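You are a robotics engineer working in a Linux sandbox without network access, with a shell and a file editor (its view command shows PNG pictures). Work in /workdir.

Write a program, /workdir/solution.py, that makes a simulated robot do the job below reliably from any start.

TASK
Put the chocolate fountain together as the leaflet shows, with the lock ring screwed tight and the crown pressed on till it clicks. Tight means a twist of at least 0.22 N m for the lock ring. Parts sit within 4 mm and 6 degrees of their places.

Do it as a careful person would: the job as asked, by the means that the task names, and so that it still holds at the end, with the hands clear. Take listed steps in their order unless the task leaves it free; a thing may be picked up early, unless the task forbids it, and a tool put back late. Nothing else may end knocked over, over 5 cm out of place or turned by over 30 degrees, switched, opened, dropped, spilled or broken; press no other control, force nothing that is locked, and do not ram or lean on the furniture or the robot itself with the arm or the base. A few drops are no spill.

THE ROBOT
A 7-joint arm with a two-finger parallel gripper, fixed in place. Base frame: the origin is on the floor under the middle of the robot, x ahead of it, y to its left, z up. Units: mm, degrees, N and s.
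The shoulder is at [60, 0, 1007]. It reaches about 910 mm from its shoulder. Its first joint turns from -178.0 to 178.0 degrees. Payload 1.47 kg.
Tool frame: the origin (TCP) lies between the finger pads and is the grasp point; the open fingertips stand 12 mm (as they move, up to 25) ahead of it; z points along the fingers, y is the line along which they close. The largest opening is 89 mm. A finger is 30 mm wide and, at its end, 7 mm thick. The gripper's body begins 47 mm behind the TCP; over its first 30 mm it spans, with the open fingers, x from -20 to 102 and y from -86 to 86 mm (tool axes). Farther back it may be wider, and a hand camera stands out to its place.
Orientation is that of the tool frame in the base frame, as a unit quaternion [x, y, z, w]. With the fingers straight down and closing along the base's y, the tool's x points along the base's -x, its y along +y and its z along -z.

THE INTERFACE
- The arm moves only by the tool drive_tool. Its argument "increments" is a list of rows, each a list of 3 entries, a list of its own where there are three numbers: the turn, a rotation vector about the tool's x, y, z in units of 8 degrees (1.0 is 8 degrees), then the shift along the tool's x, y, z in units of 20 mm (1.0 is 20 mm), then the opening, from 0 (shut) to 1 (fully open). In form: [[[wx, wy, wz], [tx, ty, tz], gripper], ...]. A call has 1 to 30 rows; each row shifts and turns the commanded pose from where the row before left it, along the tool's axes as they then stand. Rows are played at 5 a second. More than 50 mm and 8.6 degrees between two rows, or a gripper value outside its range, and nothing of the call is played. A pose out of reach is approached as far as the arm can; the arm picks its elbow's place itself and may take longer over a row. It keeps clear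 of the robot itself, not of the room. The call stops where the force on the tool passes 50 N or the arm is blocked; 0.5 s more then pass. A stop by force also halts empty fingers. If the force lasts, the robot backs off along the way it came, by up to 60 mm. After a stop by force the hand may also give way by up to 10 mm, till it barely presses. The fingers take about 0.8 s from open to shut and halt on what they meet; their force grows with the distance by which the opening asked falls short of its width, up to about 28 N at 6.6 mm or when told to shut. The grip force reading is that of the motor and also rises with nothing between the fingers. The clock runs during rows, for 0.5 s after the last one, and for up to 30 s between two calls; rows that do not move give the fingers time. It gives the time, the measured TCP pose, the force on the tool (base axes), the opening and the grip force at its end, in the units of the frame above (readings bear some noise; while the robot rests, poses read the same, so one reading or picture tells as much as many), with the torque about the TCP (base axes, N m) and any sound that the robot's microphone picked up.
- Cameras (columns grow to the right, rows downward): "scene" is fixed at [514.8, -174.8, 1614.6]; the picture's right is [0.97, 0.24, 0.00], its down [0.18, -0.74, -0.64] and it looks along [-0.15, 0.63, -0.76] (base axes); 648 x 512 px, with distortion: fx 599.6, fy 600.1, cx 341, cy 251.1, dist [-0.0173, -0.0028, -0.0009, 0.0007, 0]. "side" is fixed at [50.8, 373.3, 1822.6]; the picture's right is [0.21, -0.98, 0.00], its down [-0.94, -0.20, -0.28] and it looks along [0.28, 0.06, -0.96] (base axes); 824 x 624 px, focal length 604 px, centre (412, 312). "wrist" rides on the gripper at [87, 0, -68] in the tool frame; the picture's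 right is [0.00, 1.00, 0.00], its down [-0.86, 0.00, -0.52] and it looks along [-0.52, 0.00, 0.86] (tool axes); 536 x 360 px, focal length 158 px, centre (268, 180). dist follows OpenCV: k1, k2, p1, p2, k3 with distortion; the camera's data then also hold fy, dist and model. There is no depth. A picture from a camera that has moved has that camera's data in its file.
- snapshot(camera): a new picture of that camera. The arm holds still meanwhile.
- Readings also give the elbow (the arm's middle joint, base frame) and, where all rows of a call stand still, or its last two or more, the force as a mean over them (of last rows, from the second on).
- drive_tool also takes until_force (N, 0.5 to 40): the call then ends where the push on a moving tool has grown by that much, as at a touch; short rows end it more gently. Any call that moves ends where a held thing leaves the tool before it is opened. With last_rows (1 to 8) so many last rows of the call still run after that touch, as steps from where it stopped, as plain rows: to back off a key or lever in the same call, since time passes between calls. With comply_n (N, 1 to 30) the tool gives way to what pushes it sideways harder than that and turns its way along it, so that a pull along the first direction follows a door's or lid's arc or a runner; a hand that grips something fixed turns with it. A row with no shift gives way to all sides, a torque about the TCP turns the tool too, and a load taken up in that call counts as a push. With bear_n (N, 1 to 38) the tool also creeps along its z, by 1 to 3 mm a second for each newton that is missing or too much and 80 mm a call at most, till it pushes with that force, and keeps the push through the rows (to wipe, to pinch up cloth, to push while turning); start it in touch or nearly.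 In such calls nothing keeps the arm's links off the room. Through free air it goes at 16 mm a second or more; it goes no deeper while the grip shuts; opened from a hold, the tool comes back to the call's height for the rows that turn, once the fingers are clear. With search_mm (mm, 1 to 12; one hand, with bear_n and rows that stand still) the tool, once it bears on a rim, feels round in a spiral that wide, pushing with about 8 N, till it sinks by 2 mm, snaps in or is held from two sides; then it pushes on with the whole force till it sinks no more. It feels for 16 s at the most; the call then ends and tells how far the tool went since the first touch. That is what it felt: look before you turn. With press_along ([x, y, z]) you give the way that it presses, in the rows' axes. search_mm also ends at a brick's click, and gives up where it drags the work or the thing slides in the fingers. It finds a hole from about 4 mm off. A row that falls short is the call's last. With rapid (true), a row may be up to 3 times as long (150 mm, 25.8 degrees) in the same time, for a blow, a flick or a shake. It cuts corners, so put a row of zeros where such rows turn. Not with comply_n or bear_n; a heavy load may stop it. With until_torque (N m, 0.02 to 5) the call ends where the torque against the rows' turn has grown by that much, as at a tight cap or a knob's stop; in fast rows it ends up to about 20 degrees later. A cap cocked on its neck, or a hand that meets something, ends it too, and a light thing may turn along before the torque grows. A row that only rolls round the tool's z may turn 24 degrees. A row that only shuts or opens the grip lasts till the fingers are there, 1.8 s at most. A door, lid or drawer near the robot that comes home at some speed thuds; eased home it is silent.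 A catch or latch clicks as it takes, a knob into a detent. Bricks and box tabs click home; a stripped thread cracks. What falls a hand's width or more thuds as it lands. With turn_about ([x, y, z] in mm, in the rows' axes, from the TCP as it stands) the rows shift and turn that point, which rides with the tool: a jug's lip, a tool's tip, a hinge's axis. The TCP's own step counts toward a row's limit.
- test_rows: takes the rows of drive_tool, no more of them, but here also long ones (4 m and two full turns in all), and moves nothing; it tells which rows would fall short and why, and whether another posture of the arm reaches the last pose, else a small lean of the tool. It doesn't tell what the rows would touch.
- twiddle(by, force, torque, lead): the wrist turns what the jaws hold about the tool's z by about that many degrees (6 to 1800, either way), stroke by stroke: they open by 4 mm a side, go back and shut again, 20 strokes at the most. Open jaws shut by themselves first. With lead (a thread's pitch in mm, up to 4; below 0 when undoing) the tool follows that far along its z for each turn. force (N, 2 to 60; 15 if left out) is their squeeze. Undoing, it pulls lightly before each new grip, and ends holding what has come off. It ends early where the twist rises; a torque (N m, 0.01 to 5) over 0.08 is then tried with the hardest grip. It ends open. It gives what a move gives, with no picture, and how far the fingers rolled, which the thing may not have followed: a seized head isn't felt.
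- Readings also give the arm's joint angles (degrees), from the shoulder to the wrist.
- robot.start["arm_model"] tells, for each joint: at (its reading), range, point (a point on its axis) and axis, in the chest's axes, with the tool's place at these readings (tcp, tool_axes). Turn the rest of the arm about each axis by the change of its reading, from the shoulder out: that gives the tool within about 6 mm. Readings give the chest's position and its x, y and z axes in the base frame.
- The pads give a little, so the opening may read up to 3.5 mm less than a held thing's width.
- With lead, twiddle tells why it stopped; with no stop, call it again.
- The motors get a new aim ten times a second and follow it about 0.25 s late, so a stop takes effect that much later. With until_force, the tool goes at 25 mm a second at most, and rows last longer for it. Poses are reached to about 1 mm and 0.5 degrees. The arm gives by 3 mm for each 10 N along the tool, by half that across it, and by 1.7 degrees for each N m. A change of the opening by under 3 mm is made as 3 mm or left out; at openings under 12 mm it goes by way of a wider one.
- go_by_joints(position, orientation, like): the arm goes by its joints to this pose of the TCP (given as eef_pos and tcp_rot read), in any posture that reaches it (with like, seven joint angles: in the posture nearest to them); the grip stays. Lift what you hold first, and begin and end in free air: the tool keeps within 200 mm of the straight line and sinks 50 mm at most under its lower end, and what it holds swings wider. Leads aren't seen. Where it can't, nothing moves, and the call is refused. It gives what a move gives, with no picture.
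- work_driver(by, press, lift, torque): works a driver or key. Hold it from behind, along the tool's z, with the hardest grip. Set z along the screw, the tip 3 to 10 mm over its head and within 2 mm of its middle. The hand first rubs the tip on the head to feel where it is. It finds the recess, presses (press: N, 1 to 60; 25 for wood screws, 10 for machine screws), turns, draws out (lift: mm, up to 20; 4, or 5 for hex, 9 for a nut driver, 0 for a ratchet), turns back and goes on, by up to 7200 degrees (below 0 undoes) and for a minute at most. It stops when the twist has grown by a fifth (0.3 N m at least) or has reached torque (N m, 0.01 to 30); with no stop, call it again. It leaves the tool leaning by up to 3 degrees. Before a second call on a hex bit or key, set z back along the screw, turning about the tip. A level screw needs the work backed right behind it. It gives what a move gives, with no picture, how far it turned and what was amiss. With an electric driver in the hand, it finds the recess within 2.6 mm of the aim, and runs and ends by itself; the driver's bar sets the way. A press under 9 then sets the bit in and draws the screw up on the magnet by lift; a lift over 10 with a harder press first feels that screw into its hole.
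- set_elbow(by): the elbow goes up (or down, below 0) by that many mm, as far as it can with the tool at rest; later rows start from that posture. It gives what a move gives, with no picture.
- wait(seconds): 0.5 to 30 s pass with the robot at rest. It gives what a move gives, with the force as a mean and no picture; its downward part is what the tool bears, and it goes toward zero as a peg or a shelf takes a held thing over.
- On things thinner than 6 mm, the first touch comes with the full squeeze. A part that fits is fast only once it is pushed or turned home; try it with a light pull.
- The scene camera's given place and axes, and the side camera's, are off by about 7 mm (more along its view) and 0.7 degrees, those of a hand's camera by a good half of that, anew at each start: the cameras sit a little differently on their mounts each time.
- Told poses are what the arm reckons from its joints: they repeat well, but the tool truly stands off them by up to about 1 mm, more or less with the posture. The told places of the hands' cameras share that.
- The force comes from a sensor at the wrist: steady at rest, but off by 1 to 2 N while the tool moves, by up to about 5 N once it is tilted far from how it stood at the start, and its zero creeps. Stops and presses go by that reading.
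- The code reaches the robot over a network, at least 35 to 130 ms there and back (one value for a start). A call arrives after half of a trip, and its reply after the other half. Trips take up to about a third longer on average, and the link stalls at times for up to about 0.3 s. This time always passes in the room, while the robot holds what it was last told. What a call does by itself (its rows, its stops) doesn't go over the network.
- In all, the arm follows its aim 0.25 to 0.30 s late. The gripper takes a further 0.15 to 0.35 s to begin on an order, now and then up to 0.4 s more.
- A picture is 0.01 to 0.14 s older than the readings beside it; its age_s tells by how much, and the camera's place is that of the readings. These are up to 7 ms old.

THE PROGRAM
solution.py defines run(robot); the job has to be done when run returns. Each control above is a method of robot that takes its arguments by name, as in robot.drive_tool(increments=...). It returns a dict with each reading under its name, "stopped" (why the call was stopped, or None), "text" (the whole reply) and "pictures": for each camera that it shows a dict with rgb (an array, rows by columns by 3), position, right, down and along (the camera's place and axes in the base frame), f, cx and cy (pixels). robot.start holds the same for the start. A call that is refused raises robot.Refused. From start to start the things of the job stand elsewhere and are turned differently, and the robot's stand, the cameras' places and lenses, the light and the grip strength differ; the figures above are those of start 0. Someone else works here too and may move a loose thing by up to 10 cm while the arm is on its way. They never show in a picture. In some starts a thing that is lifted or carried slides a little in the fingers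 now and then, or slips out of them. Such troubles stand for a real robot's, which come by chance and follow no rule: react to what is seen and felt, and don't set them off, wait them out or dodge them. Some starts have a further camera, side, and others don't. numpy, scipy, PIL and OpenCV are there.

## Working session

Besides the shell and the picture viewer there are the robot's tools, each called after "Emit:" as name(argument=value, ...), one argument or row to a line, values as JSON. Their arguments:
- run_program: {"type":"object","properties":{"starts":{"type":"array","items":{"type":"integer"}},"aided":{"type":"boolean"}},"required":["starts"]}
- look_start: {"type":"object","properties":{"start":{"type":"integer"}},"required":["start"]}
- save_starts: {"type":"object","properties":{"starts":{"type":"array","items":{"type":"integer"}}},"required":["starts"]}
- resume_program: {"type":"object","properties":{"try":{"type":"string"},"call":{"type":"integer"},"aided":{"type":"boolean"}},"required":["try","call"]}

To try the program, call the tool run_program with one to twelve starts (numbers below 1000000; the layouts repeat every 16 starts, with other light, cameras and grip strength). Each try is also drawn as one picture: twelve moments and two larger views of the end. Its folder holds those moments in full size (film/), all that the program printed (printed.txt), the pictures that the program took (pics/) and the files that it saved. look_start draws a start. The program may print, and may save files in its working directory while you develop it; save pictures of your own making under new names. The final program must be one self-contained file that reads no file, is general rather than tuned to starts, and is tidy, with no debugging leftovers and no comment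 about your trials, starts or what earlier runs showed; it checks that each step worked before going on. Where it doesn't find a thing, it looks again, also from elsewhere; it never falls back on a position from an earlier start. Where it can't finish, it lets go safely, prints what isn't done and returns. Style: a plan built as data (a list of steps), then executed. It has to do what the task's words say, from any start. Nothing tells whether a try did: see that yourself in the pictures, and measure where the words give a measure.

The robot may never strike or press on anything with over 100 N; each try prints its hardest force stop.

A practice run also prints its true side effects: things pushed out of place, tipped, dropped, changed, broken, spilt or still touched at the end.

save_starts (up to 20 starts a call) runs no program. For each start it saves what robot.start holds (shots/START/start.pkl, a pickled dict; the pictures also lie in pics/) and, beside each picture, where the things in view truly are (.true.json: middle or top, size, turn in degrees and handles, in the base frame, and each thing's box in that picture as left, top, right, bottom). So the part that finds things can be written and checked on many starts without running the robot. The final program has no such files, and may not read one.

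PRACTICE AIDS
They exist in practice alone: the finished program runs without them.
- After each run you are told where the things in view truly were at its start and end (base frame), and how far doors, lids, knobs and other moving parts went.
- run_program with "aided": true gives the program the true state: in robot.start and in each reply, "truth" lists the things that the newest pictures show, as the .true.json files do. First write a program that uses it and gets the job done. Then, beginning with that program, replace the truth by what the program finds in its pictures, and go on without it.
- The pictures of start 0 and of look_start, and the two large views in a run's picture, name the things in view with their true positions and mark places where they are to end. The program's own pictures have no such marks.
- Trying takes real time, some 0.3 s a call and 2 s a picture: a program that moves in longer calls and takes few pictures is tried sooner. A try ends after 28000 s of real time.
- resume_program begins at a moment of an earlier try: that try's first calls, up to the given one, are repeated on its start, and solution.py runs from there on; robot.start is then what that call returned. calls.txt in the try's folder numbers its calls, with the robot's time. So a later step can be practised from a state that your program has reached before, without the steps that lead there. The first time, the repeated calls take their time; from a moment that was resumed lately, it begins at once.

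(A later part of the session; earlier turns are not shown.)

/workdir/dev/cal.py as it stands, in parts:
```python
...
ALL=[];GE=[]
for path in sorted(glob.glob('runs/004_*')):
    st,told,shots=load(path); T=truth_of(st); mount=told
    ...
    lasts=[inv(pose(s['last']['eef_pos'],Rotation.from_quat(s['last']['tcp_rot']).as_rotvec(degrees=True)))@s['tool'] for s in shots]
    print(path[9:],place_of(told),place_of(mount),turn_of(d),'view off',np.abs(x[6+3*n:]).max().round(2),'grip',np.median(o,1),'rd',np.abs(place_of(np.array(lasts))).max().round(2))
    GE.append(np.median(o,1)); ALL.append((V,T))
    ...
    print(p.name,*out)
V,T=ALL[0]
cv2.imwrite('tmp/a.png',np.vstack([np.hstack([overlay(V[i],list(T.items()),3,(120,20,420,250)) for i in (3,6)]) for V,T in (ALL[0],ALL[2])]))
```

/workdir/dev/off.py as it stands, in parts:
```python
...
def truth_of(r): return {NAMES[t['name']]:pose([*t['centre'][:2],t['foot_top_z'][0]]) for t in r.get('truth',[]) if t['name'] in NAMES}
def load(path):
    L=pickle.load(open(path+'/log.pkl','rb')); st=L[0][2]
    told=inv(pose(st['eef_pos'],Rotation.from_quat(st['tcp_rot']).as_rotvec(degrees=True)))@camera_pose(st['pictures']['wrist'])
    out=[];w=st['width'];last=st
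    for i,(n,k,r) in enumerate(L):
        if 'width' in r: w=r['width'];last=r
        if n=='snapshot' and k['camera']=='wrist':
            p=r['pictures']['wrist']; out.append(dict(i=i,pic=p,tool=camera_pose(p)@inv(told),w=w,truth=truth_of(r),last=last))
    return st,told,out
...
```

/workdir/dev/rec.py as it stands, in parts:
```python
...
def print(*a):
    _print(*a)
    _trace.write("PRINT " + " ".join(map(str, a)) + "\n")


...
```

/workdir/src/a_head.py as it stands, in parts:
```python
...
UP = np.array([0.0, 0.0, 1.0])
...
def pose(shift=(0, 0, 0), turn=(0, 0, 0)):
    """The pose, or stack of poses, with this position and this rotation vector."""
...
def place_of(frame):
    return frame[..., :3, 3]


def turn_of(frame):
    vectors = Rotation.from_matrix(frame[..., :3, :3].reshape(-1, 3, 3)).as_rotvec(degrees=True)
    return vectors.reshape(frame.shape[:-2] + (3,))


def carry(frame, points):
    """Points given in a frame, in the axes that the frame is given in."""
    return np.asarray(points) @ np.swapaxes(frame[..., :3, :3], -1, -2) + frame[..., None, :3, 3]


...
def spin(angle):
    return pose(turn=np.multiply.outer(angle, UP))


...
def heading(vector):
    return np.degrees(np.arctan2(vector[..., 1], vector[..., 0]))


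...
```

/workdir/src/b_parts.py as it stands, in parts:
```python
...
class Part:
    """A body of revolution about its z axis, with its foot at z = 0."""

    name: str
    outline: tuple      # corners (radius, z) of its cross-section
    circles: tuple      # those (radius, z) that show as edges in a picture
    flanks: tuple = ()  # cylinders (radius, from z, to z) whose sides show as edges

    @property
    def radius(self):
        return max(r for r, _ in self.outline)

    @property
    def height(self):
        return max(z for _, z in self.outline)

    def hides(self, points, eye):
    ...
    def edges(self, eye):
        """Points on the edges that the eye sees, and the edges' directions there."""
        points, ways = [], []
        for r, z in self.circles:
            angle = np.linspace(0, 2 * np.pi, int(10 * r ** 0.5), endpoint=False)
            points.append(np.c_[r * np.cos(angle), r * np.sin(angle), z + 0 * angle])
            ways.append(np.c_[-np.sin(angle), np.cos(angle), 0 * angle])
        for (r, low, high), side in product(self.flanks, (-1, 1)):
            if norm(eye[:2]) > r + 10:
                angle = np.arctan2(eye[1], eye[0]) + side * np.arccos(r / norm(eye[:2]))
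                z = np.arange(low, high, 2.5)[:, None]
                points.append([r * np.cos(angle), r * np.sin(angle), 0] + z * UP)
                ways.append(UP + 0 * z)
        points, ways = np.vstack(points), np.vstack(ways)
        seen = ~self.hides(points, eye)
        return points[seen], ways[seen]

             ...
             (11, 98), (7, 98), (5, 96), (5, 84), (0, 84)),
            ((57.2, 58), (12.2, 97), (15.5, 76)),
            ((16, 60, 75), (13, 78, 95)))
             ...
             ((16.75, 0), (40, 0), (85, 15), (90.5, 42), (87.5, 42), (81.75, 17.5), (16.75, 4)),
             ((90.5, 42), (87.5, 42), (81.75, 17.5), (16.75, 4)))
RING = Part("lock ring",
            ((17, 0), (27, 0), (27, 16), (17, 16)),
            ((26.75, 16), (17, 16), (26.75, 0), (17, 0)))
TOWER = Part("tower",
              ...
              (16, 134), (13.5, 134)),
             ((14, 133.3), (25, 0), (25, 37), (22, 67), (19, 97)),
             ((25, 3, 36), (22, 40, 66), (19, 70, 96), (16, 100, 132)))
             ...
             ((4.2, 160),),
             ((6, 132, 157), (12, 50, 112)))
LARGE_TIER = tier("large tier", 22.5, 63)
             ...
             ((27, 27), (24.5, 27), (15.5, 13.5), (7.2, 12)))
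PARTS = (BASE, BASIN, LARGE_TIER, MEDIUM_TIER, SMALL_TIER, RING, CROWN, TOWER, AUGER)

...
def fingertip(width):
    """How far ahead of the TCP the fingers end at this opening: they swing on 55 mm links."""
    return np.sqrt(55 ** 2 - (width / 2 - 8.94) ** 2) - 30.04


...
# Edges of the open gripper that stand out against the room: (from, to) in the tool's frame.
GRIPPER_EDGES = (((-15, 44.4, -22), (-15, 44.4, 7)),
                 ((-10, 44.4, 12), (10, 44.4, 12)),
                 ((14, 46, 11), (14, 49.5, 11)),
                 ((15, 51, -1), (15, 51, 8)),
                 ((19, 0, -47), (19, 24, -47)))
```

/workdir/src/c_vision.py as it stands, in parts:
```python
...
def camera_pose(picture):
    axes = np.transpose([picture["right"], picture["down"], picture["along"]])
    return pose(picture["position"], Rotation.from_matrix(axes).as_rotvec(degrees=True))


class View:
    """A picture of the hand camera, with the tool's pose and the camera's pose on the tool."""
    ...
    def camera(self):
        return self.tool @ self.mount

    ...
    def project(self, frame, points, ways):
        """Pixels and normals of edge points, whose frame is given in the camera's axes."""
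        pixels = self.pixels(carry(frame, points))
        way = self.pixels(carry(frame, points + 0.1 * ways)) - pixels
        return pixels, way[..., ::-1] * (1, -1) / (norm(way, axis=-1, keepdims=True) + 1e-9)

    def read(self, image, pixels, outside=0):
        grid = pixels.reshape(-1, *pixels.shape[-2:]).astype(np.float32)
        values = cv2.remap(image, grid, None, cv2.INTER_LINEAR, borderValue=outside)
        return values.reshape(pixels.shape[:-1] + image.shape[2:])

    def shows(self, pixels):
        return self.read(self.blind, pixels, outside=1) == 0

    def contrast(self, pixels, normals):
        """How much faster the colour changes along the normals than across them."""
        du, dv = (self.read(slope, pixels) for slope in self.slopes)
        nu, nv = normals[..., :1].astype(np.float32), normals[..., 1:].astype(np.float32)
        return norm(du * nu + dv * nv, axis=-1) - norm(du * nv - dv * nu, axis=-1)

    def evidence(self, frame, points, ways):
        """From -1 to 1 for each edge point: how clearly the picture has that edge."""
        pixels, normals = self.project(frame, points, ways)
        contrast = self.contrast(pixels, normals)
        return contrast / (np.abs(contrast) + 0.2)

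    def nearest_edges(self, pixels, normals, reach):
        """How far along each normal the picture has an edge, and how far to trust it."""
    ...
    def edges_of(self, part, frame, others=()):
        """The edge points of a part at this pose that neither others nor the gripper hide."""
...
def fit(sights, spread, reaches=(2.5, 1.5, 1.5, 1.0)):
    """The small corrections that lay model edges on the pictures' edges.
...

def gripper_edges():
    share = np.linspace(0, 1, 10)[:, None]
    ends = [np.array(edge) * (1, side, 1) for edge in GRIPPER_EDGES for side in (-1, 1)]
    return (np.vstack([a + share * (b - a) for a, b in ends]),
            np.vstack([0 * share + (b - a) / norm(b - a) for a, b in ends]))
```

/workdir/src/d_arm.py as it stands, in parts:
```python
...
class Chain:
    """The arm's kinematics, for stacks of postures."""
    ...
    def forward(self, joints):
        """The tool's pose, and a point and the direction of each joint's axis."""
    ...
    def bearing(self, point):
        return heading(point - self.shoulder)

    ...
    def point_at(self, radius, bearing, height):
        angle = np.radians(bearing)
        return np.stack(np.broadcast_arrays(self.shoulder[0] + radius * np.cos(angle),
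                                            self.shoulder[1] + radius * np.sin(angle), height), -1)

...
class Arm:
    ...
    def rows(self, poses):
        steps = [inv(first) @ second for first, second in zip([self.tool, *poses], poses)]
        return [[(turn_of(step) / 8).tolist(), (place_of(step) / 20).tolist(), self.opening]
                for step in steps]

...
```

View /workdir/tmp/a.png

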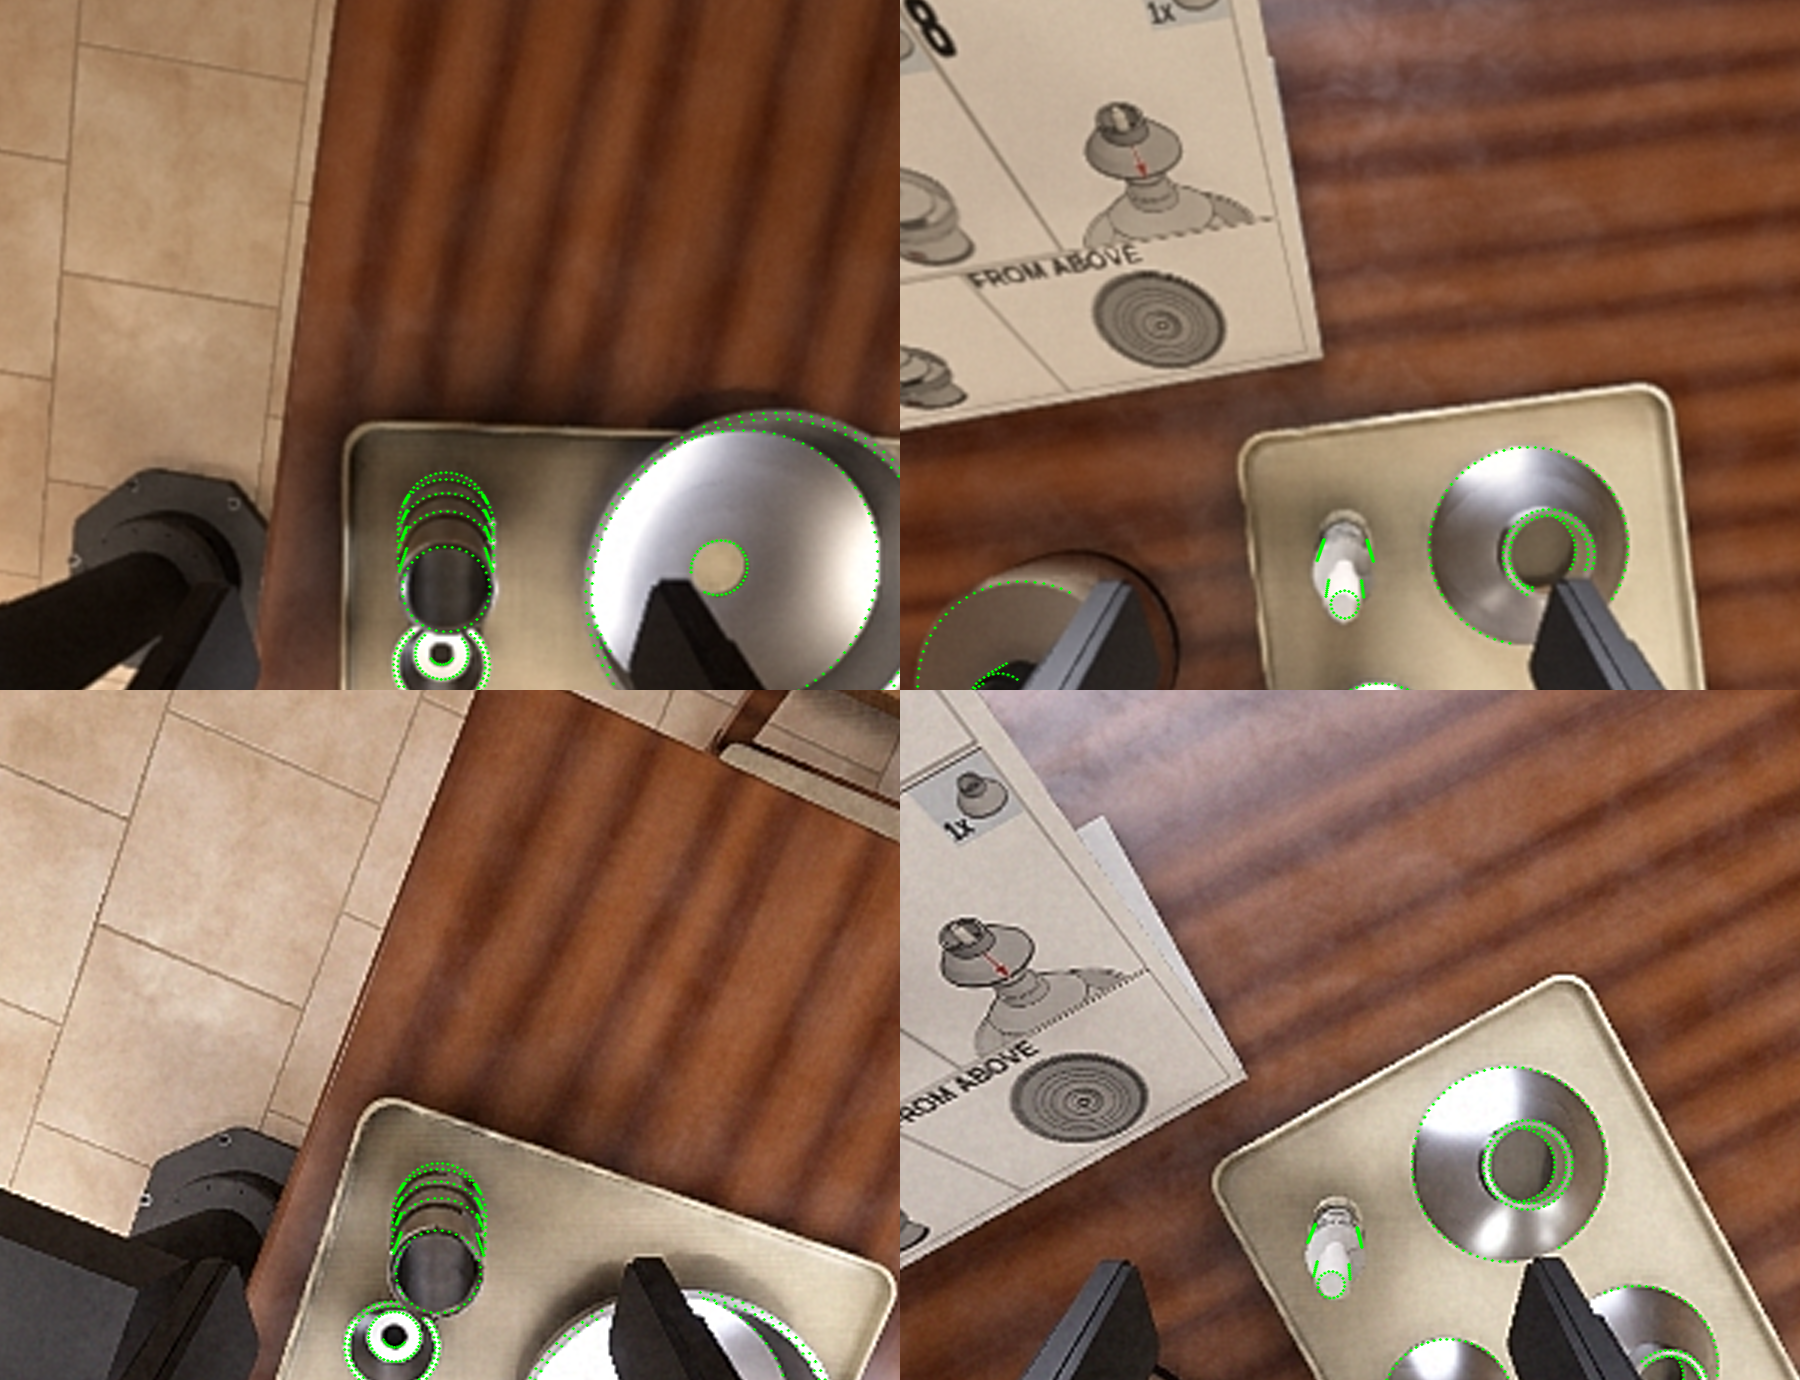

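```bash
cd /workdir; cat > tmp/t.py <<'EOF'
exec(open('/workdir/dev/off.py').read())
for s in (0,3,11,7):
    st,told,shots=load(f'runs/004_start{s}')
    print(s,place_of(told),turn_of(told))
    for sh in shots[:8]:
        T=pose(sh['last']['eef_pos'],Rotation.from_quat(sh['last']['tcp_rot']).as_rotvec(degrees=True)); M=inv(T)@camera_pose(sh['pic']); print('  ',place_of(M),end='')
    print(turn_of(M))
EOF
python3 tmp/t.py
```

```text
0 [ 87.6   0.3 -68. ] [-24.37 -24.38  87.59]
   [ 85.73   0.34 -68.39]   [ 86.48  -1.08 -68.3 ]   [ 87.66  -1.02 -67.38]   [ 87.48  -0.41 -67.65]   [ 85.61  -0.36 -67.94]   [ 86.72  -0.33 -67.1 ]   [ 85.67  -0.75 -68.45]   [ 86.34   0.36 -68.69][-24.56 -24.5   87.55]
3 [ 85.1   0.6 -63.7] [-24.37 -24.57  87.52]
   [ 82.51   0.29 -64.13]   [ 83.51  -0.98 -64.18]   [ 84.55  -1.12 -63.33]   [ 85.38   0.06 -63.05]   [ 83.02  -0.78 -63.85]   [ 85.18  -0.58 -63.28]   [ 83.45  -0.88 -64.06]   [ 83.2    0.42 -64.8 ][-24.28 -24.36  87.52]
11 [ 85.7   1.1 -68.1] [-24.38 -24.41  87.6 ]
   [ 87.94  -0.8  -67.94]   [ 87.41   0.04 -66.99]   [ 87.51   1.38 -68.04]   [ 86.24   0.79 -68.34]   [ 87.84  -0.74 -68.  ]   [ 86.57   1.24 -68.07]   [ 87.63  -0.6  -67.63]   [ 86.38  -1.46 -67.86][-24.48 -24.32  87.53]
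7 [ 86.    -0.97 -68.1 ] [-24.54 -24.42  87.58]
   [ 87.02   0.91 -67.28]   [ 86.99   1.61 -67.95]   [ 85.72   0.49 -68.51]   [ 85.88  -0.66 -68.41]   [ 86.85   1.26 -68.5 ]   [ 85.31   0.4  -68.3 ]   [ 86.63   0.92 -68.37]   [ 87.66  -0.   -66.95][-24.47 -24.51  87.55]
```

```bash
cd /workdir; cat > tmp/t.py <<'EOF'
exec(open('/workdir/dev/off.py').read())
for s in (0,3,11,7,2,12,15):
    st,told,shots=load(f'runs/004_start{s}')
    ch=Chain(st)
    A=[];b=[];d=[]
    for r,pic in [(st,st['pictures']['wrist'])]+[(sh['last'],sh['pic']) for sh in shots]:
        R=Rotation.from_quat(r['tcp_rot']).as_matrix(); A.append(np.hstack([R,np.eye(3)])); b.append(pic['position']-r['eef_pos'])
        d.append(place_of(ch.forward(np.array(r['joint angles']))[0])-r['eef_pos'])
    A=np.vstack(A);b=np.hstack(b); x=np.linalg.lstsq(A,b)[0]; print(s,x,np.abs(A@x-b).reshape(-1,3).max(1), np.abs(d).max(1))
EOF
python3 tmp/t.py
```

```text
0 [ 86.43   0.1  -67.41  -1.11   0.14   0.5 ] [0.09 0.36 0.28 0.43 0.16 0.14 0.76 0.34 0.27] [0.15 0.35 0.33 0.69 0.45 0.56 0.34 0.51 0.17]
3 [ 84.06   0.09 -63.81  -1.16   0.66  -0.16] [0.15 0.34 0.21 0.08 0.16 0.02 0.16 0.15 0.18] [0.22 0.63 0.68 0.66 0.14 0.54 0.57 0.46 0.5 ]
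11 [ 86.53  -0.08 -67.77   0.92   0.91   0.35] [0.27 0.5  0.59 0.38 0.33 0.17 0.22 0.27 0.4 ] [0.25 0.32 0.37 0.34 0.59 0.35 0.37 0.18 0.47]
7 [ 86.41   0.09 -67.57   0.51  -1.03   0.56] [0.11 0.51 0.52 0.09 0.12 0.43 0.17 0.39 0.31] [0.63 0.24 0.41 0.2  0.18 0.25 0.29 0.52 0.33]
2 [ 86.65  -0.08 -67.75  -1.03   0.74   0.32] [0.11 0.13 0.13 0.37 0.37 0.07 0.37 0.18 0.21] [0.37 0.86 0.51 0.21 0.22 0.23 0.44 0.54 0.62]
12 [ 86.67   0.05 -67.98  -0.82  -0.92   0.21] [0.08 0.26 0.45 0.23 0.27 0.41 0.28 0.37 0.03] [0.32 0.36 0.29 0.19 0.16 0.13 0.59 0.75 0.12]
15 [ 86.8   -0.25 -68.96   1.01  -0.43  -0.87] [0.09 0.68 0.2  0.52 0.08 0.64 0.59 0.4  0.75] [0.32 0.61 0.18 0.17 0.24 0.57 0.92 0.61 0.29]
```

```bash
cd /workdir; cat > tmp/t.py <<'EOF'
exec(open('/workdir/dev/off.py').read())
for opt in 'AB':
  GE=[]
  for path in sorted(glob.glob('runs/004_*')):
    st,told,shots=load(path); T=truth_of(st); mount=told.copy()
    A=[];b=[]
    for sh in shots:
        A.append(np.hstack([sh['tool'][:3,:3],np.eye(3)])); b.append(sh['pic']['position']-sh['last']['eef_pos'])
    m=np.linalg.lstsq(np.vstack(A),np.hstack(b))[0]
    for s in shots:
        s['tool'][:3,3]=s['last']['eef_pos'] if opt=='A' else s['pic']['position']-s['tool'][:3,:3]@m[:3]
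    parts=[p for p in PARTS if p not in (AUGER,TOWER)]
    for reaches in ((6,4,3),(2.5,1.5,1.5,1)):
        V=[View(s['pic'],s['tool'],mount,s['w']) for s in shots]
        n=len(parts)
        def fr(v,j,k,p): return lambda x: inv(pose(x[...,-3:]+x[...,6+3*n+3*j:9+3*n+3*j])@v.camera@pose(x[...,:3],x[...,3:6]))@T[p]@pose(x[...,6+3*k:9+3*k])
        S=[(v,*v.edges_of(p,T[p],T.items()),fr(v,j,k,p)) for j,v in enumerate(V) for k,p in enumerate(parts)]
        x=fit(S,[8]*3+[1]*3+[.3,.3,.01]*n+[.4]*3*len(V)+[1,1,.5],reaches); mount=mount@pose(x[:3],x[3:6])
    V=[View(s['pic'],s['tool'],mount,s['w']) for s in shots]
    P,W=gripper_edges(); o=np.median([v.nearest_edges(*v.project(inv(mount),P,W),4)[0] for v in V],0).reshape(10,10)
    print(opt,path[14:],'c',m[3:],'off',x[-3:],'sd',x[6+3*n:-3].reshape(-1,3).std(0))
    GE.append(np.median(o,1))
  print(np.mean(GE,0),np.std(GE,0))
EOF
python3 tmp/t.py
```

```text
A 0 c [-1.24  0.13  0.54] off [ 0.25  0.08 -0.08] sd [0.23 0.32 0.4 ]
A 11 c [0.92 0.85 0.35] off [-0.34  0.6  -0.05] sd [0.23 0.29 0.2 ]
A 12 c [-0.8  -0.94  0.32] off [-0.65 -0.24 -0.25] sd [0.27 0.29 0.23]
A 14 c [-0.94 -1.1   0.35] off [0.02 0.54 0.09] sd [0.28 0.18 0.13]
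A 15 c [ 0.8  -0.43 -0.96] off [-0.46 -0.53 -0.23] sd [0.23 0.57 0.56]
A 2 c [-1.07  0.62  0.12] off [ 0.02  0.51 -0.06] sd [0.22 0.31 0.42]
A 3 c [-1.12  0.56 -0.05] off [-0.51  0.45 -0.2 ] sd [0.25 0.22 0.12]
A 4 c [-0.61  0.84  0.43] off [ 0.1  -0.02  0.01] sd [0.11 0.1  0.32]
A 5 c [-1.17  0.4  -0.43] off [ 0.13 -0.66 -0.08] sd [0.21 0.2  0.23]
A 7 c [ 0.52 -0.87  0.73] off [ 0.1  -0.63 -0.02] sd [0.24 0.2  0.22]
[ 0.96 -0.38  1.54 -1.11 -0.58  0.6   1.66 -0.88 -0.31  0.23] [0.5  0.26 0.59 0.45 0.39 0.48 0.46 0.3  1.8  2.02]
B 0 c [-1.24  0.13  0.54] off [ 1.36 -0.02 -0.2 ] sd [0.3  0.5  0.34]
B 11 c [0.92 0.85 0.35] off [-1.24 -0.18 -0.13] sd [0.25 0.3  0.33]
B 12 c [-0.8  -0.94  0.32] off [ 0.12  0.69 -0.36] sd [0.25 0.31 0.25]
B 14 c [-0.94 -1.1   0.35] off [ 0.91  1.62 -0.01] sd [0.21 0.18 0.2 ]
B 15 c [ 0.8  -0.43 -0.96] off [-1.13 -0.17  0.01] sd [0.24 0.48 0.42]
B 2 c [-1.07  0.62  0.12] off [ 1.04 -0.08 -0.08] sd [0.24 0.33 0.45]
B 3 c [-1.12  0.56 -0.05] off [ 0.48 -0.14 -0.17] sd [0.2  0.16 0.25]
B 4 c [-0.61  0.84  0.43] off [ 0.69 -0.79 -0.09] sd [0.18 0.22 0.35]
B 5 c [-1.17  0.4  -0.43] off [ 1.26 -1.07  0.04] sd [0.29 0.23 0.19]
B 7 c [ 0.52 -0.87  0.73] off [-0.39  0.24 -0.22] sd [0.36 0.21 0.3 ]
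[ 0.84 -0.49  1.36 -1.12 -0.6   0.71  1.55 -0.97  0.18 -0.27] [0.6  0.36 0.63 0.4  0.54 0.35 0.62 0.33 2.52 2.54]
```

```bash
cd /workdir; python3 - <<'EOF'
import re
s=open('src/c_vision.py').read()
a=s.index('def gripper_edges')
s=s[:a]+'''def likeness(part, frame, views, others=()):
    """How well the pictures bear out that the part is at this pose: about 0 if not at all."""
    total, count = 0.0, 20
    for view in views:
        points, ways = view.edges_of(part, frame, others)
        if len(points):
            total += view.evidence(inv(view.camera) @ frame, points, ways).sum()
            count += len(points)
    return total / count


def refine(part, frame, views, spread, others=(), pivot=None, reaches=(2.5, 1.5, 1.5, 1.0)):
    """The part's pose as the pictures show it, from a near guess.

    spread holds the likely shifts and turns, in the axes of the pivot (or of the part itself).
    """
    pivot = frame if pivot is None else pivot

    def moved(values):
        return pivot @ pose(values[..., :3], values[..., 3:]) @ inv(pivot) @ frame

    sights = [(view, *view.edges_of(part, frame, others),
               lambda values, view=view: inv(view.camera) @ moved(values)) for view in views]
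    return moved(fit(sights, spread, reaches))


def likely_spots(part, views, middle, extent, step, count):
    """The feet of the best matches for an upright part within the extent around a point."""
    offsets = np.arange(-extent, extent + step / 2, step)
    grid = np.stack(np.meshgrid(offsets, offsets, [0]), -1).reshape(-1, 3)
    spots = middle + grid[norm(grid, axis=1) <= extent]
    total, seen = np.zeros(len(spots)), np.full(len(spots), 15.0)
    for view in views:
        to_eye = place_of(view.camera) - spots
        zones = (norm(to_eye[:, :2], axis=1) // 30).astype(int)
        middles = view.pixels(carry(inv(view.camera), spots + UP * part.height / 2))
        in_view = (np.abs(middles - view.centre) < view.centre).all(1)
        for zone in np.unique(zones[in_view]):
            chosen = np.flatnonzero(in_view & (zones == zone))
            points, ways = part.edges(np.array([30 * zone + 15, 0, to_eye[0, 2]]))
            few = np.linspace(0, len(points) - 1, 48).astype(int)
            frames = inv(view.camera) @ pose(spots[chosen]) @ spin(heading(to_eye[chosen]))
            pixels, normals = view.project(*(a.astype(np.float32) for a in (frames, points[few], ways[few])))
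            shown, contrast = view.shows(pixels), view.contrast(pixels, normals)
            total[chosen] += (shown * contrast / (np.abs(contrast) + 0.2)).sum(1)
            seen[chosen] += shown.sum(1)
    scores, best = total / seen, []
    while len(best) < count and scores.max() > 0:
        best.append(spots[scores.argmax()])
        scores[norm(spots - best[-1], axis=1) < 3 * step] = 0
    return best


def gripper_edges():
    share = np.linspace(0, 1, 10)[:, None]
    ends = [np.array(edge) * (1, side, 1) for edge in GRIPPER_EDGES for side in (-1, 1)]
    return (np.vstack([a + share * (b - a) for a, b in ends]),
            np.vstack([0 * share + (b - a) / norm(b - a) for a, b in ends]))


def mount_from_fingers(views):
    """The camera's pose on the tool, shifted till the open fingers lie where the views show them."""
    offsets = np.arange(-14, 14.1, 1.0)
    mounts = views[0].mount @ pose(list(product(offsets, repeat=3)))
    scores = sum(view.evidence(inv(mounts), *gripper_edges()).sum(1) for view in views)
    return mounts[scores.argmax()]


'''
open('src/c_vision.py','w').write(s)
s=open('src/b_parts.py').read()
a=s.index('GRIPPER_EDGES = ')
s=s[:a]+'''GRIPPER_EDGES = (((-15, 44.4, -22), (-15, 44.4, 7)),
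                 ((-10, 44.4, 12), (10, 44.4, 12)),
                 ((14, 46, 11), (14, 49.5, 11)),
                 ((15, 51, -1), (15, 51, 8)))


'''
open('src/b_parts.py','w').write(s)
s=open('dev/off.py').read()
s=s.replace("tool=camera_pose(p)@inv(told)","tool=pose(last['eef_pos'],Rotation.from_quat(last['tcp_rot']).as_rotvec(degrees=True))")
open('dev/off.py','w').write(s)
s=open('dev/cal.py').read()
s=s.replace("reshape(10,10)","reshape(8,10)")
s=s.replace("    print(path[9:]","    0 and print(path[9:]")
s=s.replace("V,T=ALL[0]\n","""P,W=gripper_edges()
for e,d in enumerate([(0,1,0),(0,1,0),(.856,0,.517),(0,1,0)]):
    S=[(v,P[20*e+10*k:][:10],W[20*e+10*k:][:10],lambda x,v=v,k=k: inv(v.mount)@pose(x[...,:1]*np.array(d)*(1,2*k-1,1))) for V,T in ALL for v in V for k in (0,1)]
    print(e,fit(S,[3])*np.array(d))
""")
open('dev/cal.py','w').write(s)
EOF
python3 dev/cal.py
```

```text
[ 0.75 -0.57  1.29 -1.18 -0.74  0.69  1.46 -1.06] [0.48 0.28 0.74 0.42 0.54 0.55 0.35 0.45]
base (57.2,58.0)->(57.34,58.49) (12.2,97.0)->(12.15,96.35) (15.5,76.0)->(15.48,77.25)
basin (90.5,42.0)->(91.86,41.83) (87.5,42.0)->(87.23,42.25) (81.8,17.5)->(81.51,17.82) (16.8,4.0)->(16.24,1.89)
large tier (63.0,1.7)->(62.98,1.43) (26.0,32.0)->(26.06,32.06) (22.5,32.0)->(22.03,32.48) (22.5,17.0)->(23.12,15.52)
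medium tier (53.0,1.7)->(52.90,1.64) (23.0,32.0)->(23.22,32.39) (19.5,32.0)->(18.92,32.37) (19.5,17.0)->(20.54,14.94)
small tier (43.0,1.7)->(42.98,1.83) (20.0,32.0)->(20.35,31.99) (16.5,32.0)->(15.69,32.99) (16.5,17.0)->(16.44,16.30)
lock ring (26.8,16.0)->(26.75,15.45) (17.0,16.0)->(16.50,15.02) (26.8,0.0)->(26.14,-0.27) (17.0,0.0)->(16.45,1.47)
crown (27.0,27.0)->(27.53,27.37) (24.5,27.0)->(24.12,27.00) (15.5,13.5)->(15.83,13.61) (7.2,12.0)->(6.98,11.03)
tower (14.0,133.3)->(14.71,134.06) (25.0,0.0)->(24.35,-1.50) (25.0,37.0)->(24.71,38.24) (22.0,67.0)->(21.44,68.55) (19.0,97.0)->(17.76,96.63)
auger (4.2,160.0)->(4.10,160.36)
0 [0.   0.43 0.  ]
1 [0.   0.83 0.  ]
2 [0.49 0.   0.29]
3 [0.   0.98 0.  ]
```

```bash
cd /workdir; python3 - <<'EOF'
s=open('src/b_parts.py').read()
a=s.index('GRIPPER_EDGES = ')
s=s[:a]+'''GRIPPER_EDGES = (((-15, 44.85, -22), (-15, 44.85, 7)),
                 ((-10, 45.2, 12), (10, 45.2, 12)),
                 ((14.5, 46.5, 11.3), (14.5, 50, 11.3)),
                 ((15, 52, -1), (15, 52, 8)))


def hand_spheres(width):
    """Spheres (x, y, z, radius) that cover fingers, knuckles, body and camera."""
    y, z = width / 2, fingertip(width)
    paired = np.array([(9, y + 3, z - 6, 7), (-9, y + 3, z - 6, 7), (0, y + 3, z - 25, 13),
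                       (0, y + 17, z - 50, 16), (0, y / 3 + 54, -62, 18), (0, 28, -72, 25),
                       (0, 18, -110, 38)])
    single = [(0, 0, -160, 45), (0, 0, -205, 45), (0, 0, -247, 48), (-42, 0, -110, 30),
              (87, 0, -68, 19), (60, 0, -100, 10)]
    return np.vstack([paired, paired * (1, -1, 1, 1), single])


'''
s=s.replace("((90.5, 42), (87.5, 42), (81.75, 17.5), (16.75, 4)))\nRING","((90.8, 42), (87.3, 42), (81.6, 17.7), (16.6, 3)))\nRING")
s=s.replace("((57.2, 58), (12.2, 97), (15.5, 76))","((57.3, 58.4), (12.2, 96.5), (15.5, 76.5))")
s=s.replace("((26.75, 16), (17, 16), (26.75, 0), (17, 0))","((26.75, 15.7), (16.8, 15.6), (26.5, 0), (16.8, 0.5))")
s=s.replace("((14, 133.3), (25, 0), (25, 37), (22, 67), (19, 97))","((14.5, 133.8), (24.8, 0), (24.7, 38), (21.6, 68), (18.3, 97.5))")
s=s.replace("PARTS = (",'CUP = Part("auger\'s cup", ((0, 0), (16, 0), (16, 40), (0, 40)), ())\nPARTS = (')
open('src/b_parts.py','w').write(s)
s=open('src/c_vision.py').read()
a=s.index('def refine'); b=s.index('def likely_spots')
s=s[:a]+'''def refine(things, views, pivot, spread, others=(), reaches=(2.5, 1.5, 1.5, 1.0)):
    """The small motion that brings things, (part, pose) each, to where the pictures show them.

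    spread holds the likely shifts along and turns about the axes of the pivot.
    """
    def motion(values):
        return pivot @ pose(values[..., :3], values[..., 3:]) @ inv(pivot)

    def sight(view, part, frame):
        return (view, *view.edges_of(part, frame, others),
                lambda values: inv(view.camera) @ motion(values) @ frame)

    return motion(fit([sight(view, *thing) for view in views for thing in things], spread, reaches))


'''+s[b:]
s=s.replace('''def gripper_edges():''','''def find(part, views, middle, extent, others=(), taken=()):
    """The pose and likeness of the best match for an upright part, clear of the things taken."""
    matches = [(None, 0.0)]
    step, count = (4.0, 12) if extent > 200 else (2.0, 5) if extent > 20 else (0.7, 2)
    for spot in likely_spots(part, views, middle, extent, step, count):
        if all(norm((spot - place_of(where))[:2]) > other.radius + part.radius / 2 for other, where in taken):
            frame = pose(spot)
            frame = refine([(part, frame)], views, frame, (3, 3, 0.7, 0.01, 0.01, 0.01), others) @ frame
            matches.append((frame, likeness(part, frame, views, others)))
    return max(matches, key=lambda match: match[1])


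def gripper_edges():''')
open('src/c_vision.py','w').write(s)
EOF
cat > tmp/t.py <<'EOF'
exec(open('/workdir/dev/off.py').read())
C=pickle.load(open('tmp/cal004.pkl','rb'))
for path,c in zip(sorted(glob.glob('runs/004_*')),C):
    st,told,shots=load(path); T=truth_of(st); t0=time.time(); ch=Chain(st)
    V=[View(s['pic'],s['tool'],told,s['w']) for s in shots[:3]]
    m=mount_from_fingers(V)
    V=[View(s['pic'],s['tool'],m,s['w']) for s in shots[:3]]
    mid=place_of(V[1].camera).copy(); out=[]; taken=[]
    for p in PARTS:
        mid[2]=T[p][2,3]
        f,l=find(p,V,mid,650,taken,taken); 
        g,l2=find(p,V,mid,650,taken,taken+[(p,f)])
        taken.append((p,f)); out.append('%s %.0f %.2f/%.2f'%(p.name[:5],norm(place_of(f-T[p])),l,l2))
    print(path[14:],place_of(m-c[0][0][1]),' '.join(out),'%.0fs'%(time.time()-t0),flush=True)
EOF
python3 tmp/t.py
```

```text
0 [-0.81 -0.48 -0.01] base 1 0.64/0.34 basin 1 0.59/0.48 large 1 0.70/0.38 mediu 1 0.70/0.46 small 1 0.72/0.44 lock  1 0.76/0.38 crown 1 0.61/0.41 tower 1 0.56/0.41 auger 858 0.55/0.55 21s
11 [0.08 0.03 0.48] base 2 0.76/0.34 basin 2 0.78/0.34 large 3 0.67/0.43 mediu 2 0.69/0.45 small 3 0.76/0.38 lock  3 0.69/0.44 crown 4 0.62/0.37 tower 3 0.54/0.39 auger 519 0.54/0.51 20s
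12 [ 0.59  0.61 -0.24] base 1 0.69/0.41 basin 2 0.75/0.38 large 2 0.67/0.46 mediu 2 0.72/0.44 small 2 0.78/0.42 lock  1 0.64/0.41 crown 1 0.60/0.40 tower 2 0.61/0.41 auger 627 0.49/0.46 22s
14 [-1.18  0.1  -1.33] base 4 0.73/0.45 basin 6 0.70/0.42 large 5 0.80/0.40 mediu 5 0.74/0.40 small 3 0.76/0.49 lock  3 0.71/0.39 crown 4 0.59/0.59 tower 7 0.52/0.43 auger 456 0.56/0.52 21s
15 [ 0.43  0.11 -0.63] base 4 0.64/0.33 basin 5 0.67/0.38 large 5 0.71/0.42 mediu 4 0.70/0.52 small 4 0.72/0.46 lock  5 0.75/0.37 crown 5 0.60/0.36 tower 4 0.56/0.39 auger 894 0.59/0.56 22s
2 [0.43 0.52 0.75] base 1 0.70/0.40 basin 1 0.75/0.41 large 1 0.62/0.38 mediu 1 0.64/0.47 small 1 0.72/0.46 lock  1 0.53/0.44 crown 1 0.61/0.37 tower 3 0.53/0.41 auger 303 0.54/0.50 23s
3 [-0.25  0.6   0.69] base 1 0.75/0.54 basin 2 0.76/0.52 large 2 0.70/0.47 mediu 1 0.71/0.45 small 1 0.74/0.51 lock  1 0.71/0.44 crown 0 0.61/0.41 tower 2 0.65/0.39 auger 480 0.56/0.56 24s
4 [ 0.11 -0.1   0.27] base 1 0.70/0.41 basin 1 0.73/0.36 large 2 0.71/0.43 mediu 2 0.70/0.51 small 1 0.73/0.47 lock  1 0.74/0.44 crown 1 0.61/0.43 tower 2 0.56/0.37 auger 0 0.55/0.51 23s
5 [ 0.45 -1.54 -0.35] base 1 0.76/0.40 basin 2 0.68/0.54 large 2 0.61/0.43 mediu 4 0.66/0.47 small 2 0.72/0.44 lock  2 0.75/0.45 crown 1 0.61/0.41 tower 1 0.51/0.41 auger 845 0.52/0.51 23s
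7 [-0.6   0.06  1.07] base 1 0.69/0.32 basin 3 0.71/0.00 large 4 0.64/0.42 mediu 3 0.66/0.42 small 2 0.69/0.49 lock  1 0.71/0.36 crown 1 0.48/0.38 tower 5 0.49/0.47 auger 342 0.48/0.43 23s
```

```bash
cd /workdir; python3 - <<'EOF'
s=open('src/c_vision.py').read()
s=s.replace('''    def evidence(self, frame, points, ways):
        """From -1 to 1 for each edge point: how clearly the picture has that edge."""
        pixels, normals = self.project(frame, points, ways)
        contrast = self.contrast(pixels, normals)
        return contrast / (np.abs(contrast) + 0.2)
''','''    def evidence(self, pixels, normals):
        """From -1 to 1 for each edge point: how clearly the picture has that edge."""
        contrast = self.contrast(pixels, normals, strictness=STRICT)
        return contrast / (np.abs(contrast) + SAT)
''')
s=s.replace("def contrast(self, pixels, normals):","def contrast(self, pixels, normals, strictness=1):")
s=s.replace("return norm(du * nu + dv * nv, axis=-1) - norm(du * nv - dv * nu, axis=-1)","""along, across = (np.sqrt(np.einsum("...i,...i", d, d)) for d in (du * nu + dv * nv, du * nv - dv * nu))
        return along - strictness * across""")
s=s.replace("view.evidence(inv(view.camera) @ frame, points, ways).sum()","view.evidence(*view.project(inv(view.camera) @ frame, points, ways)).sum()")
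s=s.replace('''            shown, contrast = view.shows(pixels), view.contrast(pixels, normals)
            total[chosen] += (shown * contrast / (np.abs(contrast) + 0.2)).sum(1)
''','''            shown = view.shows(pixels)
            total[chosen] += (shown * view.evidence(pixels, normals)).sum(1)
''')
s=s.replace("view.evidence(inv(mounts), *gripper_edges()).sum(1)","view.evidence(*view.project(inv(mounts), *gripper_edges())).sum(1)")
s=s.replace("total, count = 0.0, 20","total, count = 0.0, 0.3 * len(views) * len(part.edges(np.array([100, 0, 300]))[0]) * FLOOR")
s=s.replace("np.full(len(spots), 15.0)","np.full(len(spots), 14.0 * len(views) * FLOOR)")
open('src/c_vision.py','w').write(s)
EOF
cat > tmp/t.py <<'EOF'
import os; os.environ['OMP_NUM_THREADS']='1'; os.environ['OPENBLAS_NUM_THREADS']='1'
exec(open('/workdir/dev/off.py').read())
cv2.setNumThreads(1)
STRICT,SAT,FLOOR=map(float,sys.argv[1:4])
C=pickle.load(open('tmp/cal004.pkl','rb'))
for path,c in list(zip(sorted(glob.glob('runs/004_*')),C)):
    st,told,shots=load(path); T=truth_of(st); t0=time.time(); ch=Chain(st)
    m=c[0][0][1]
    V=[View(s['pic'],s['tool'],m,s['w']) for s in [shots[i] for i in (0,1,2,4,7)]]
    mid=ch.point_at(560,ch.bearing(place_of(V[1].camera)),0.); out=[]; taken=[]
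    for p in PARTS:
        mid[2]=T[p][2,3]
        R=[]
        for spot in likely_spots(p,V,mid,520,4.,12):
            if all(norm((spot - place_of(where))[:2]) > other.radius + p.radius / 2 for other, where in taken):
                f=pose(spot); f=refine([(p,f)],V,f,(3,3,.7,.01,.01,.01),taken)@f; R.append((norm(place_of(f-T[p])),likeness(p,f,V,taken)))
        taken.append((p,T[p])); out.append('%s %2.0f/%2.0f'%(p.name[:5],100*max([l for d,l in R if d<6]+[0]),100*max([l for d,l in R if d>=6]+[0])))
    print(path[14:],' '.join(out),'%.0fs'%(time.time()-t0),flush=True)
EOF
python3 tmp/t.py 2 0.5 0.6 > tmp/o1 & python3 tmp/t.py 1.3 1.0 0.6 > tmp/o2; wait; cat tmp/o1 tmp/o2
```

```text
0 base 34/ 5 basin 40/12 large 41/10 mediu 40/14 small 46/ 8 lock  48/11 crown 28/ 8 tower 21/ 7 auger  0/17 10s
11 base 47/10 basin 48/16 large 40/10 mediu 40/19 small 50/ 7 lock  37/11 crown 31/ 9 tower 23/ 5 auger  0/14 9s
12 base 35/12 basin 44/ 7 large 39/ 8 mediu 44/11 small 50/ 8 lock  36/ 7 crown 27/11 tower 24/ 6 auger  0/16 9s
14 base 40/ 6 basin 45/10 large 53/10 mediu 50/18 small 52/11 lock  46/ 8 crown 31/11 tower  0/ 9 auger 26/18 10s
15 base 35/ 5 basin 44/14 large 42/12 mediu 43/17 small 49/ 9 lock  45/ 8 crown 26/ 6 tower 26/ 7 auger 19/18 10s
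2 base 39/ 6 basin 43/10 large 34/10 mediu 35/15 small 47/ 6 lock  31/ 9 crown 25/11 tower 20/ 7 auger  0/18 9s
3 base 42/ 8 basin 47/12 large 46/12 mediu 44/17 small 51/15 lock  45/14 crown 22/ 8 tower 20/ 6 auger  0/22 10s
4 base 38/ 5 basin 40/12 large 42/13 mediu 42/16 small 47/ 9 lock  45/12 crown 24/ 6 tower 21/ 8 auger 27/15 11s
5 base 43/ 8 basin 48/13 large 46/16 mediu 44/16 small 53/ 8 lock  49/12 crown 34/ 7 tower 24/ 5 auger 25/16 10s
7 base 38/ 3 basin 42/22 large 39/14 mediu 37/13 small 42/10 lock  42/ 9 crown 15/ 6 tower  0/ 5 auger  0/15 9s
0 base 34/10 basin 34/18 large 37/14 mediu 36/17 small 41/14 lock  45/18 crown 27/12 tower 23/ 9 auger 27/16 10s
11 base 42/15 basin 41/18 large 36/15 mediu 36/21 small 45/12 lock  33/16 crown 29/13 tower 26/10 auger  0/13 8s
12 base 35/15 basin 37/12 large 36/14 mediu 40/17 small 46/13 lock  34/15 crown 28/15 tower 26/ 9 auger  0/16 9s
14 base 38/12 basin 38/14 large 46/15 mediu 45/20 small 47/17 lock  43/15 crown 31/13 tower  0/11 auger 30/16 10s
15 base 35/ 9 basin 39/17 large 37/16 mediu 38/20 small 45/15 lock  41/14 crown 29/10 tower 29/ 9 auger 23/17 10s
2 base 38/12 basin 35/13 large 31/15 mediu 31/17 small 41/12 lock  29/14 crown 25/12 tower 22/10 auger 21/18 9s
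3 base 41/13 basin 39/15 large 40/17 mediu 39/19 small 45/19 lock  41/17 crown 24/14 tower 23/10 auger 20/19 10s
4 base 37/ 8 basin 35/15 large 38/18 mediu 38/20 small 42/16 lock  42/17 crown 27/11 tower 24/13 auger 29/14 10s
5 base 39/12 basin 40/15 large 41/20 mediu 39/19 small 47/16 lock  44/18 crown 33/11 tower 27/ 9 auger 27/14 10s
7 base 36/ 8 basin 34/20 large 33/17 mediu 32/17 small 36/18 lock  38/13 crown 18/11 tower  0/10 auger 19/15 9s
```

```bash
cd /workdir; python3 - <<'EOF'
s=open('src/c_vision.py').read()
s=s.replace('''    def evidence(self, pixels, normals):
        """From -1 to 1 for each edge point: how clearly the picture has that edge."""
        contrast = self.contrast(pixels, normals, strictness=STRICT)
        return contrast / (np.abs(contrast) + SAT)
''','''    def evidence(self, pixels, normals, white=False):
        """From -1 to 1 for each edge point: how clearly the picture has that edge.

        At the outline of a white thing, blue has to fall off outward.
        """
        contrast = self.contrast(pixels, normals, strictness=1.7)
        if white:
            blue = np.stack([self.read(slope, pixels)[..., 2] for slope in self.slopes], -1)
            contrast = np.minimum(contrast, -2 * (blue * normals).sum(-1))
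        return contrast / (np.abs(contrast) + 0.6)
''')
s=s.replace("points, ways)).sum()","points, ways), part.white).sum()").replace("view.evidence(pixels, normals)).sum(1)","view.evidence(pixels, normals, part.white)).sum(1)")
s=s.replace("way[..., ::-1] * (1, -1)","way[..., ::-1] * (-1, 1)")
s=s.replace("0.3 * len(views) * len(part.edges(np.array([100, 0, 300]))[0]) * FLOOR","0.18 * len(views) * len(part.edges(np.array([100, 0, 300]))[0])").replace("14.0 * len(views) * FLOOR","8.0 * len(views)")
open('src/c_vision.py','w').write(s)
s=open('src/b_parts.py').read()
s=s.replace("ways.append(UP + 0 * z)","ways.append(side * UP + 0 * z)")
s=s.replace("whose sides show as edges\n","whose sides show as edges\n    white: bool = False\n")
s=s.replace("((6, 132, 157), (12, 50, 112)))","((6, 132, 157), (12, 50, 112)), white=True)")
open('src/b_parts.py','w').write(s)
s=open('tmp/t.py').read()
s=s.replace("STRICT,SAT,FLOOR=map(float,sys.argv[1:4])","").replace("for p in PARTS:","taken=[(p,T[p]) for p in PARTS[:6]]\n    for p in PARTS[6:]:").replace("520,4.,12","620,4.,20").replace("out.append('%s","out.append(str([i for i,(d,l) in enumerate(R) if d<6])+'%s")
open('tmp/t.py','w').write(s)
EOF
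python3 tmp/t.py
```

```text
0 [0]crown 29/10 [0]tower 23/11 []auger  0/12 5s
11 [0]crown 32/12 [0]tower 25/15 []auger  0/13 4s
12 [0]crown 29/12 [0]tower 26/ 7 []auger  0/13 4s
14 [0]crown 32/13 [0]tower 26/11 []auger  0/17 5s
15 [0]crown 29/ 9 [0]tower 28/ 8 [6]auger 12/18 5s
2 [0]crown 26/13 [0]tower 22/ 9 []auger  0/16 4s
3 [0]crown 24/11 [0, 1]tower 26/11 []auger  0/21 5s
4 [0]crown 27/ 9 [0]tower 24/11 []auger  0/14 5s
5 [0]crown 35/14 [0]tower 27/10 []auger  0/16 5s
7 [0]crown 18/ 9 [0]tower 17/14 []auger  0/14 5s
```

```bash
cd /workdir; cat > tmp/u.py <<'EOF'
exec(open('/workdir/dev/off.py').read())
C=pickle.load(open('tmp/cal004.pkl','rb'));rows=[]
for path,c in list(zip(sorted(glob.glob('runs/004_*')),C))[:9:2]:
    st,told,shots=load(path); T=truth_of(st); m=c[0][0][1]; row=[]
    for i in (0,1,5,6,7):
        s=shots[i]; v=View(s['pic'],s['tool'],m,s['w'])
        u=v.pixels(carry(inv(v.camera)@T[AUGER],[[0,0,100]]))[0]
        row.append(cv2.resize(cv2.getRectSubPix(v.rgb[:,:,::-1].copy(),(100,70),(float(u[0]),float(u[1]))),None,fx=3,fy=3,interpolation=cv2.INTER_CUBIC))
    rows.append(np.hstack(row))
cv2.imwrite('tmp/a.png',np.vstack(rows))
EOF
python3 tmp/u.py
```

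```text
(no output)
```

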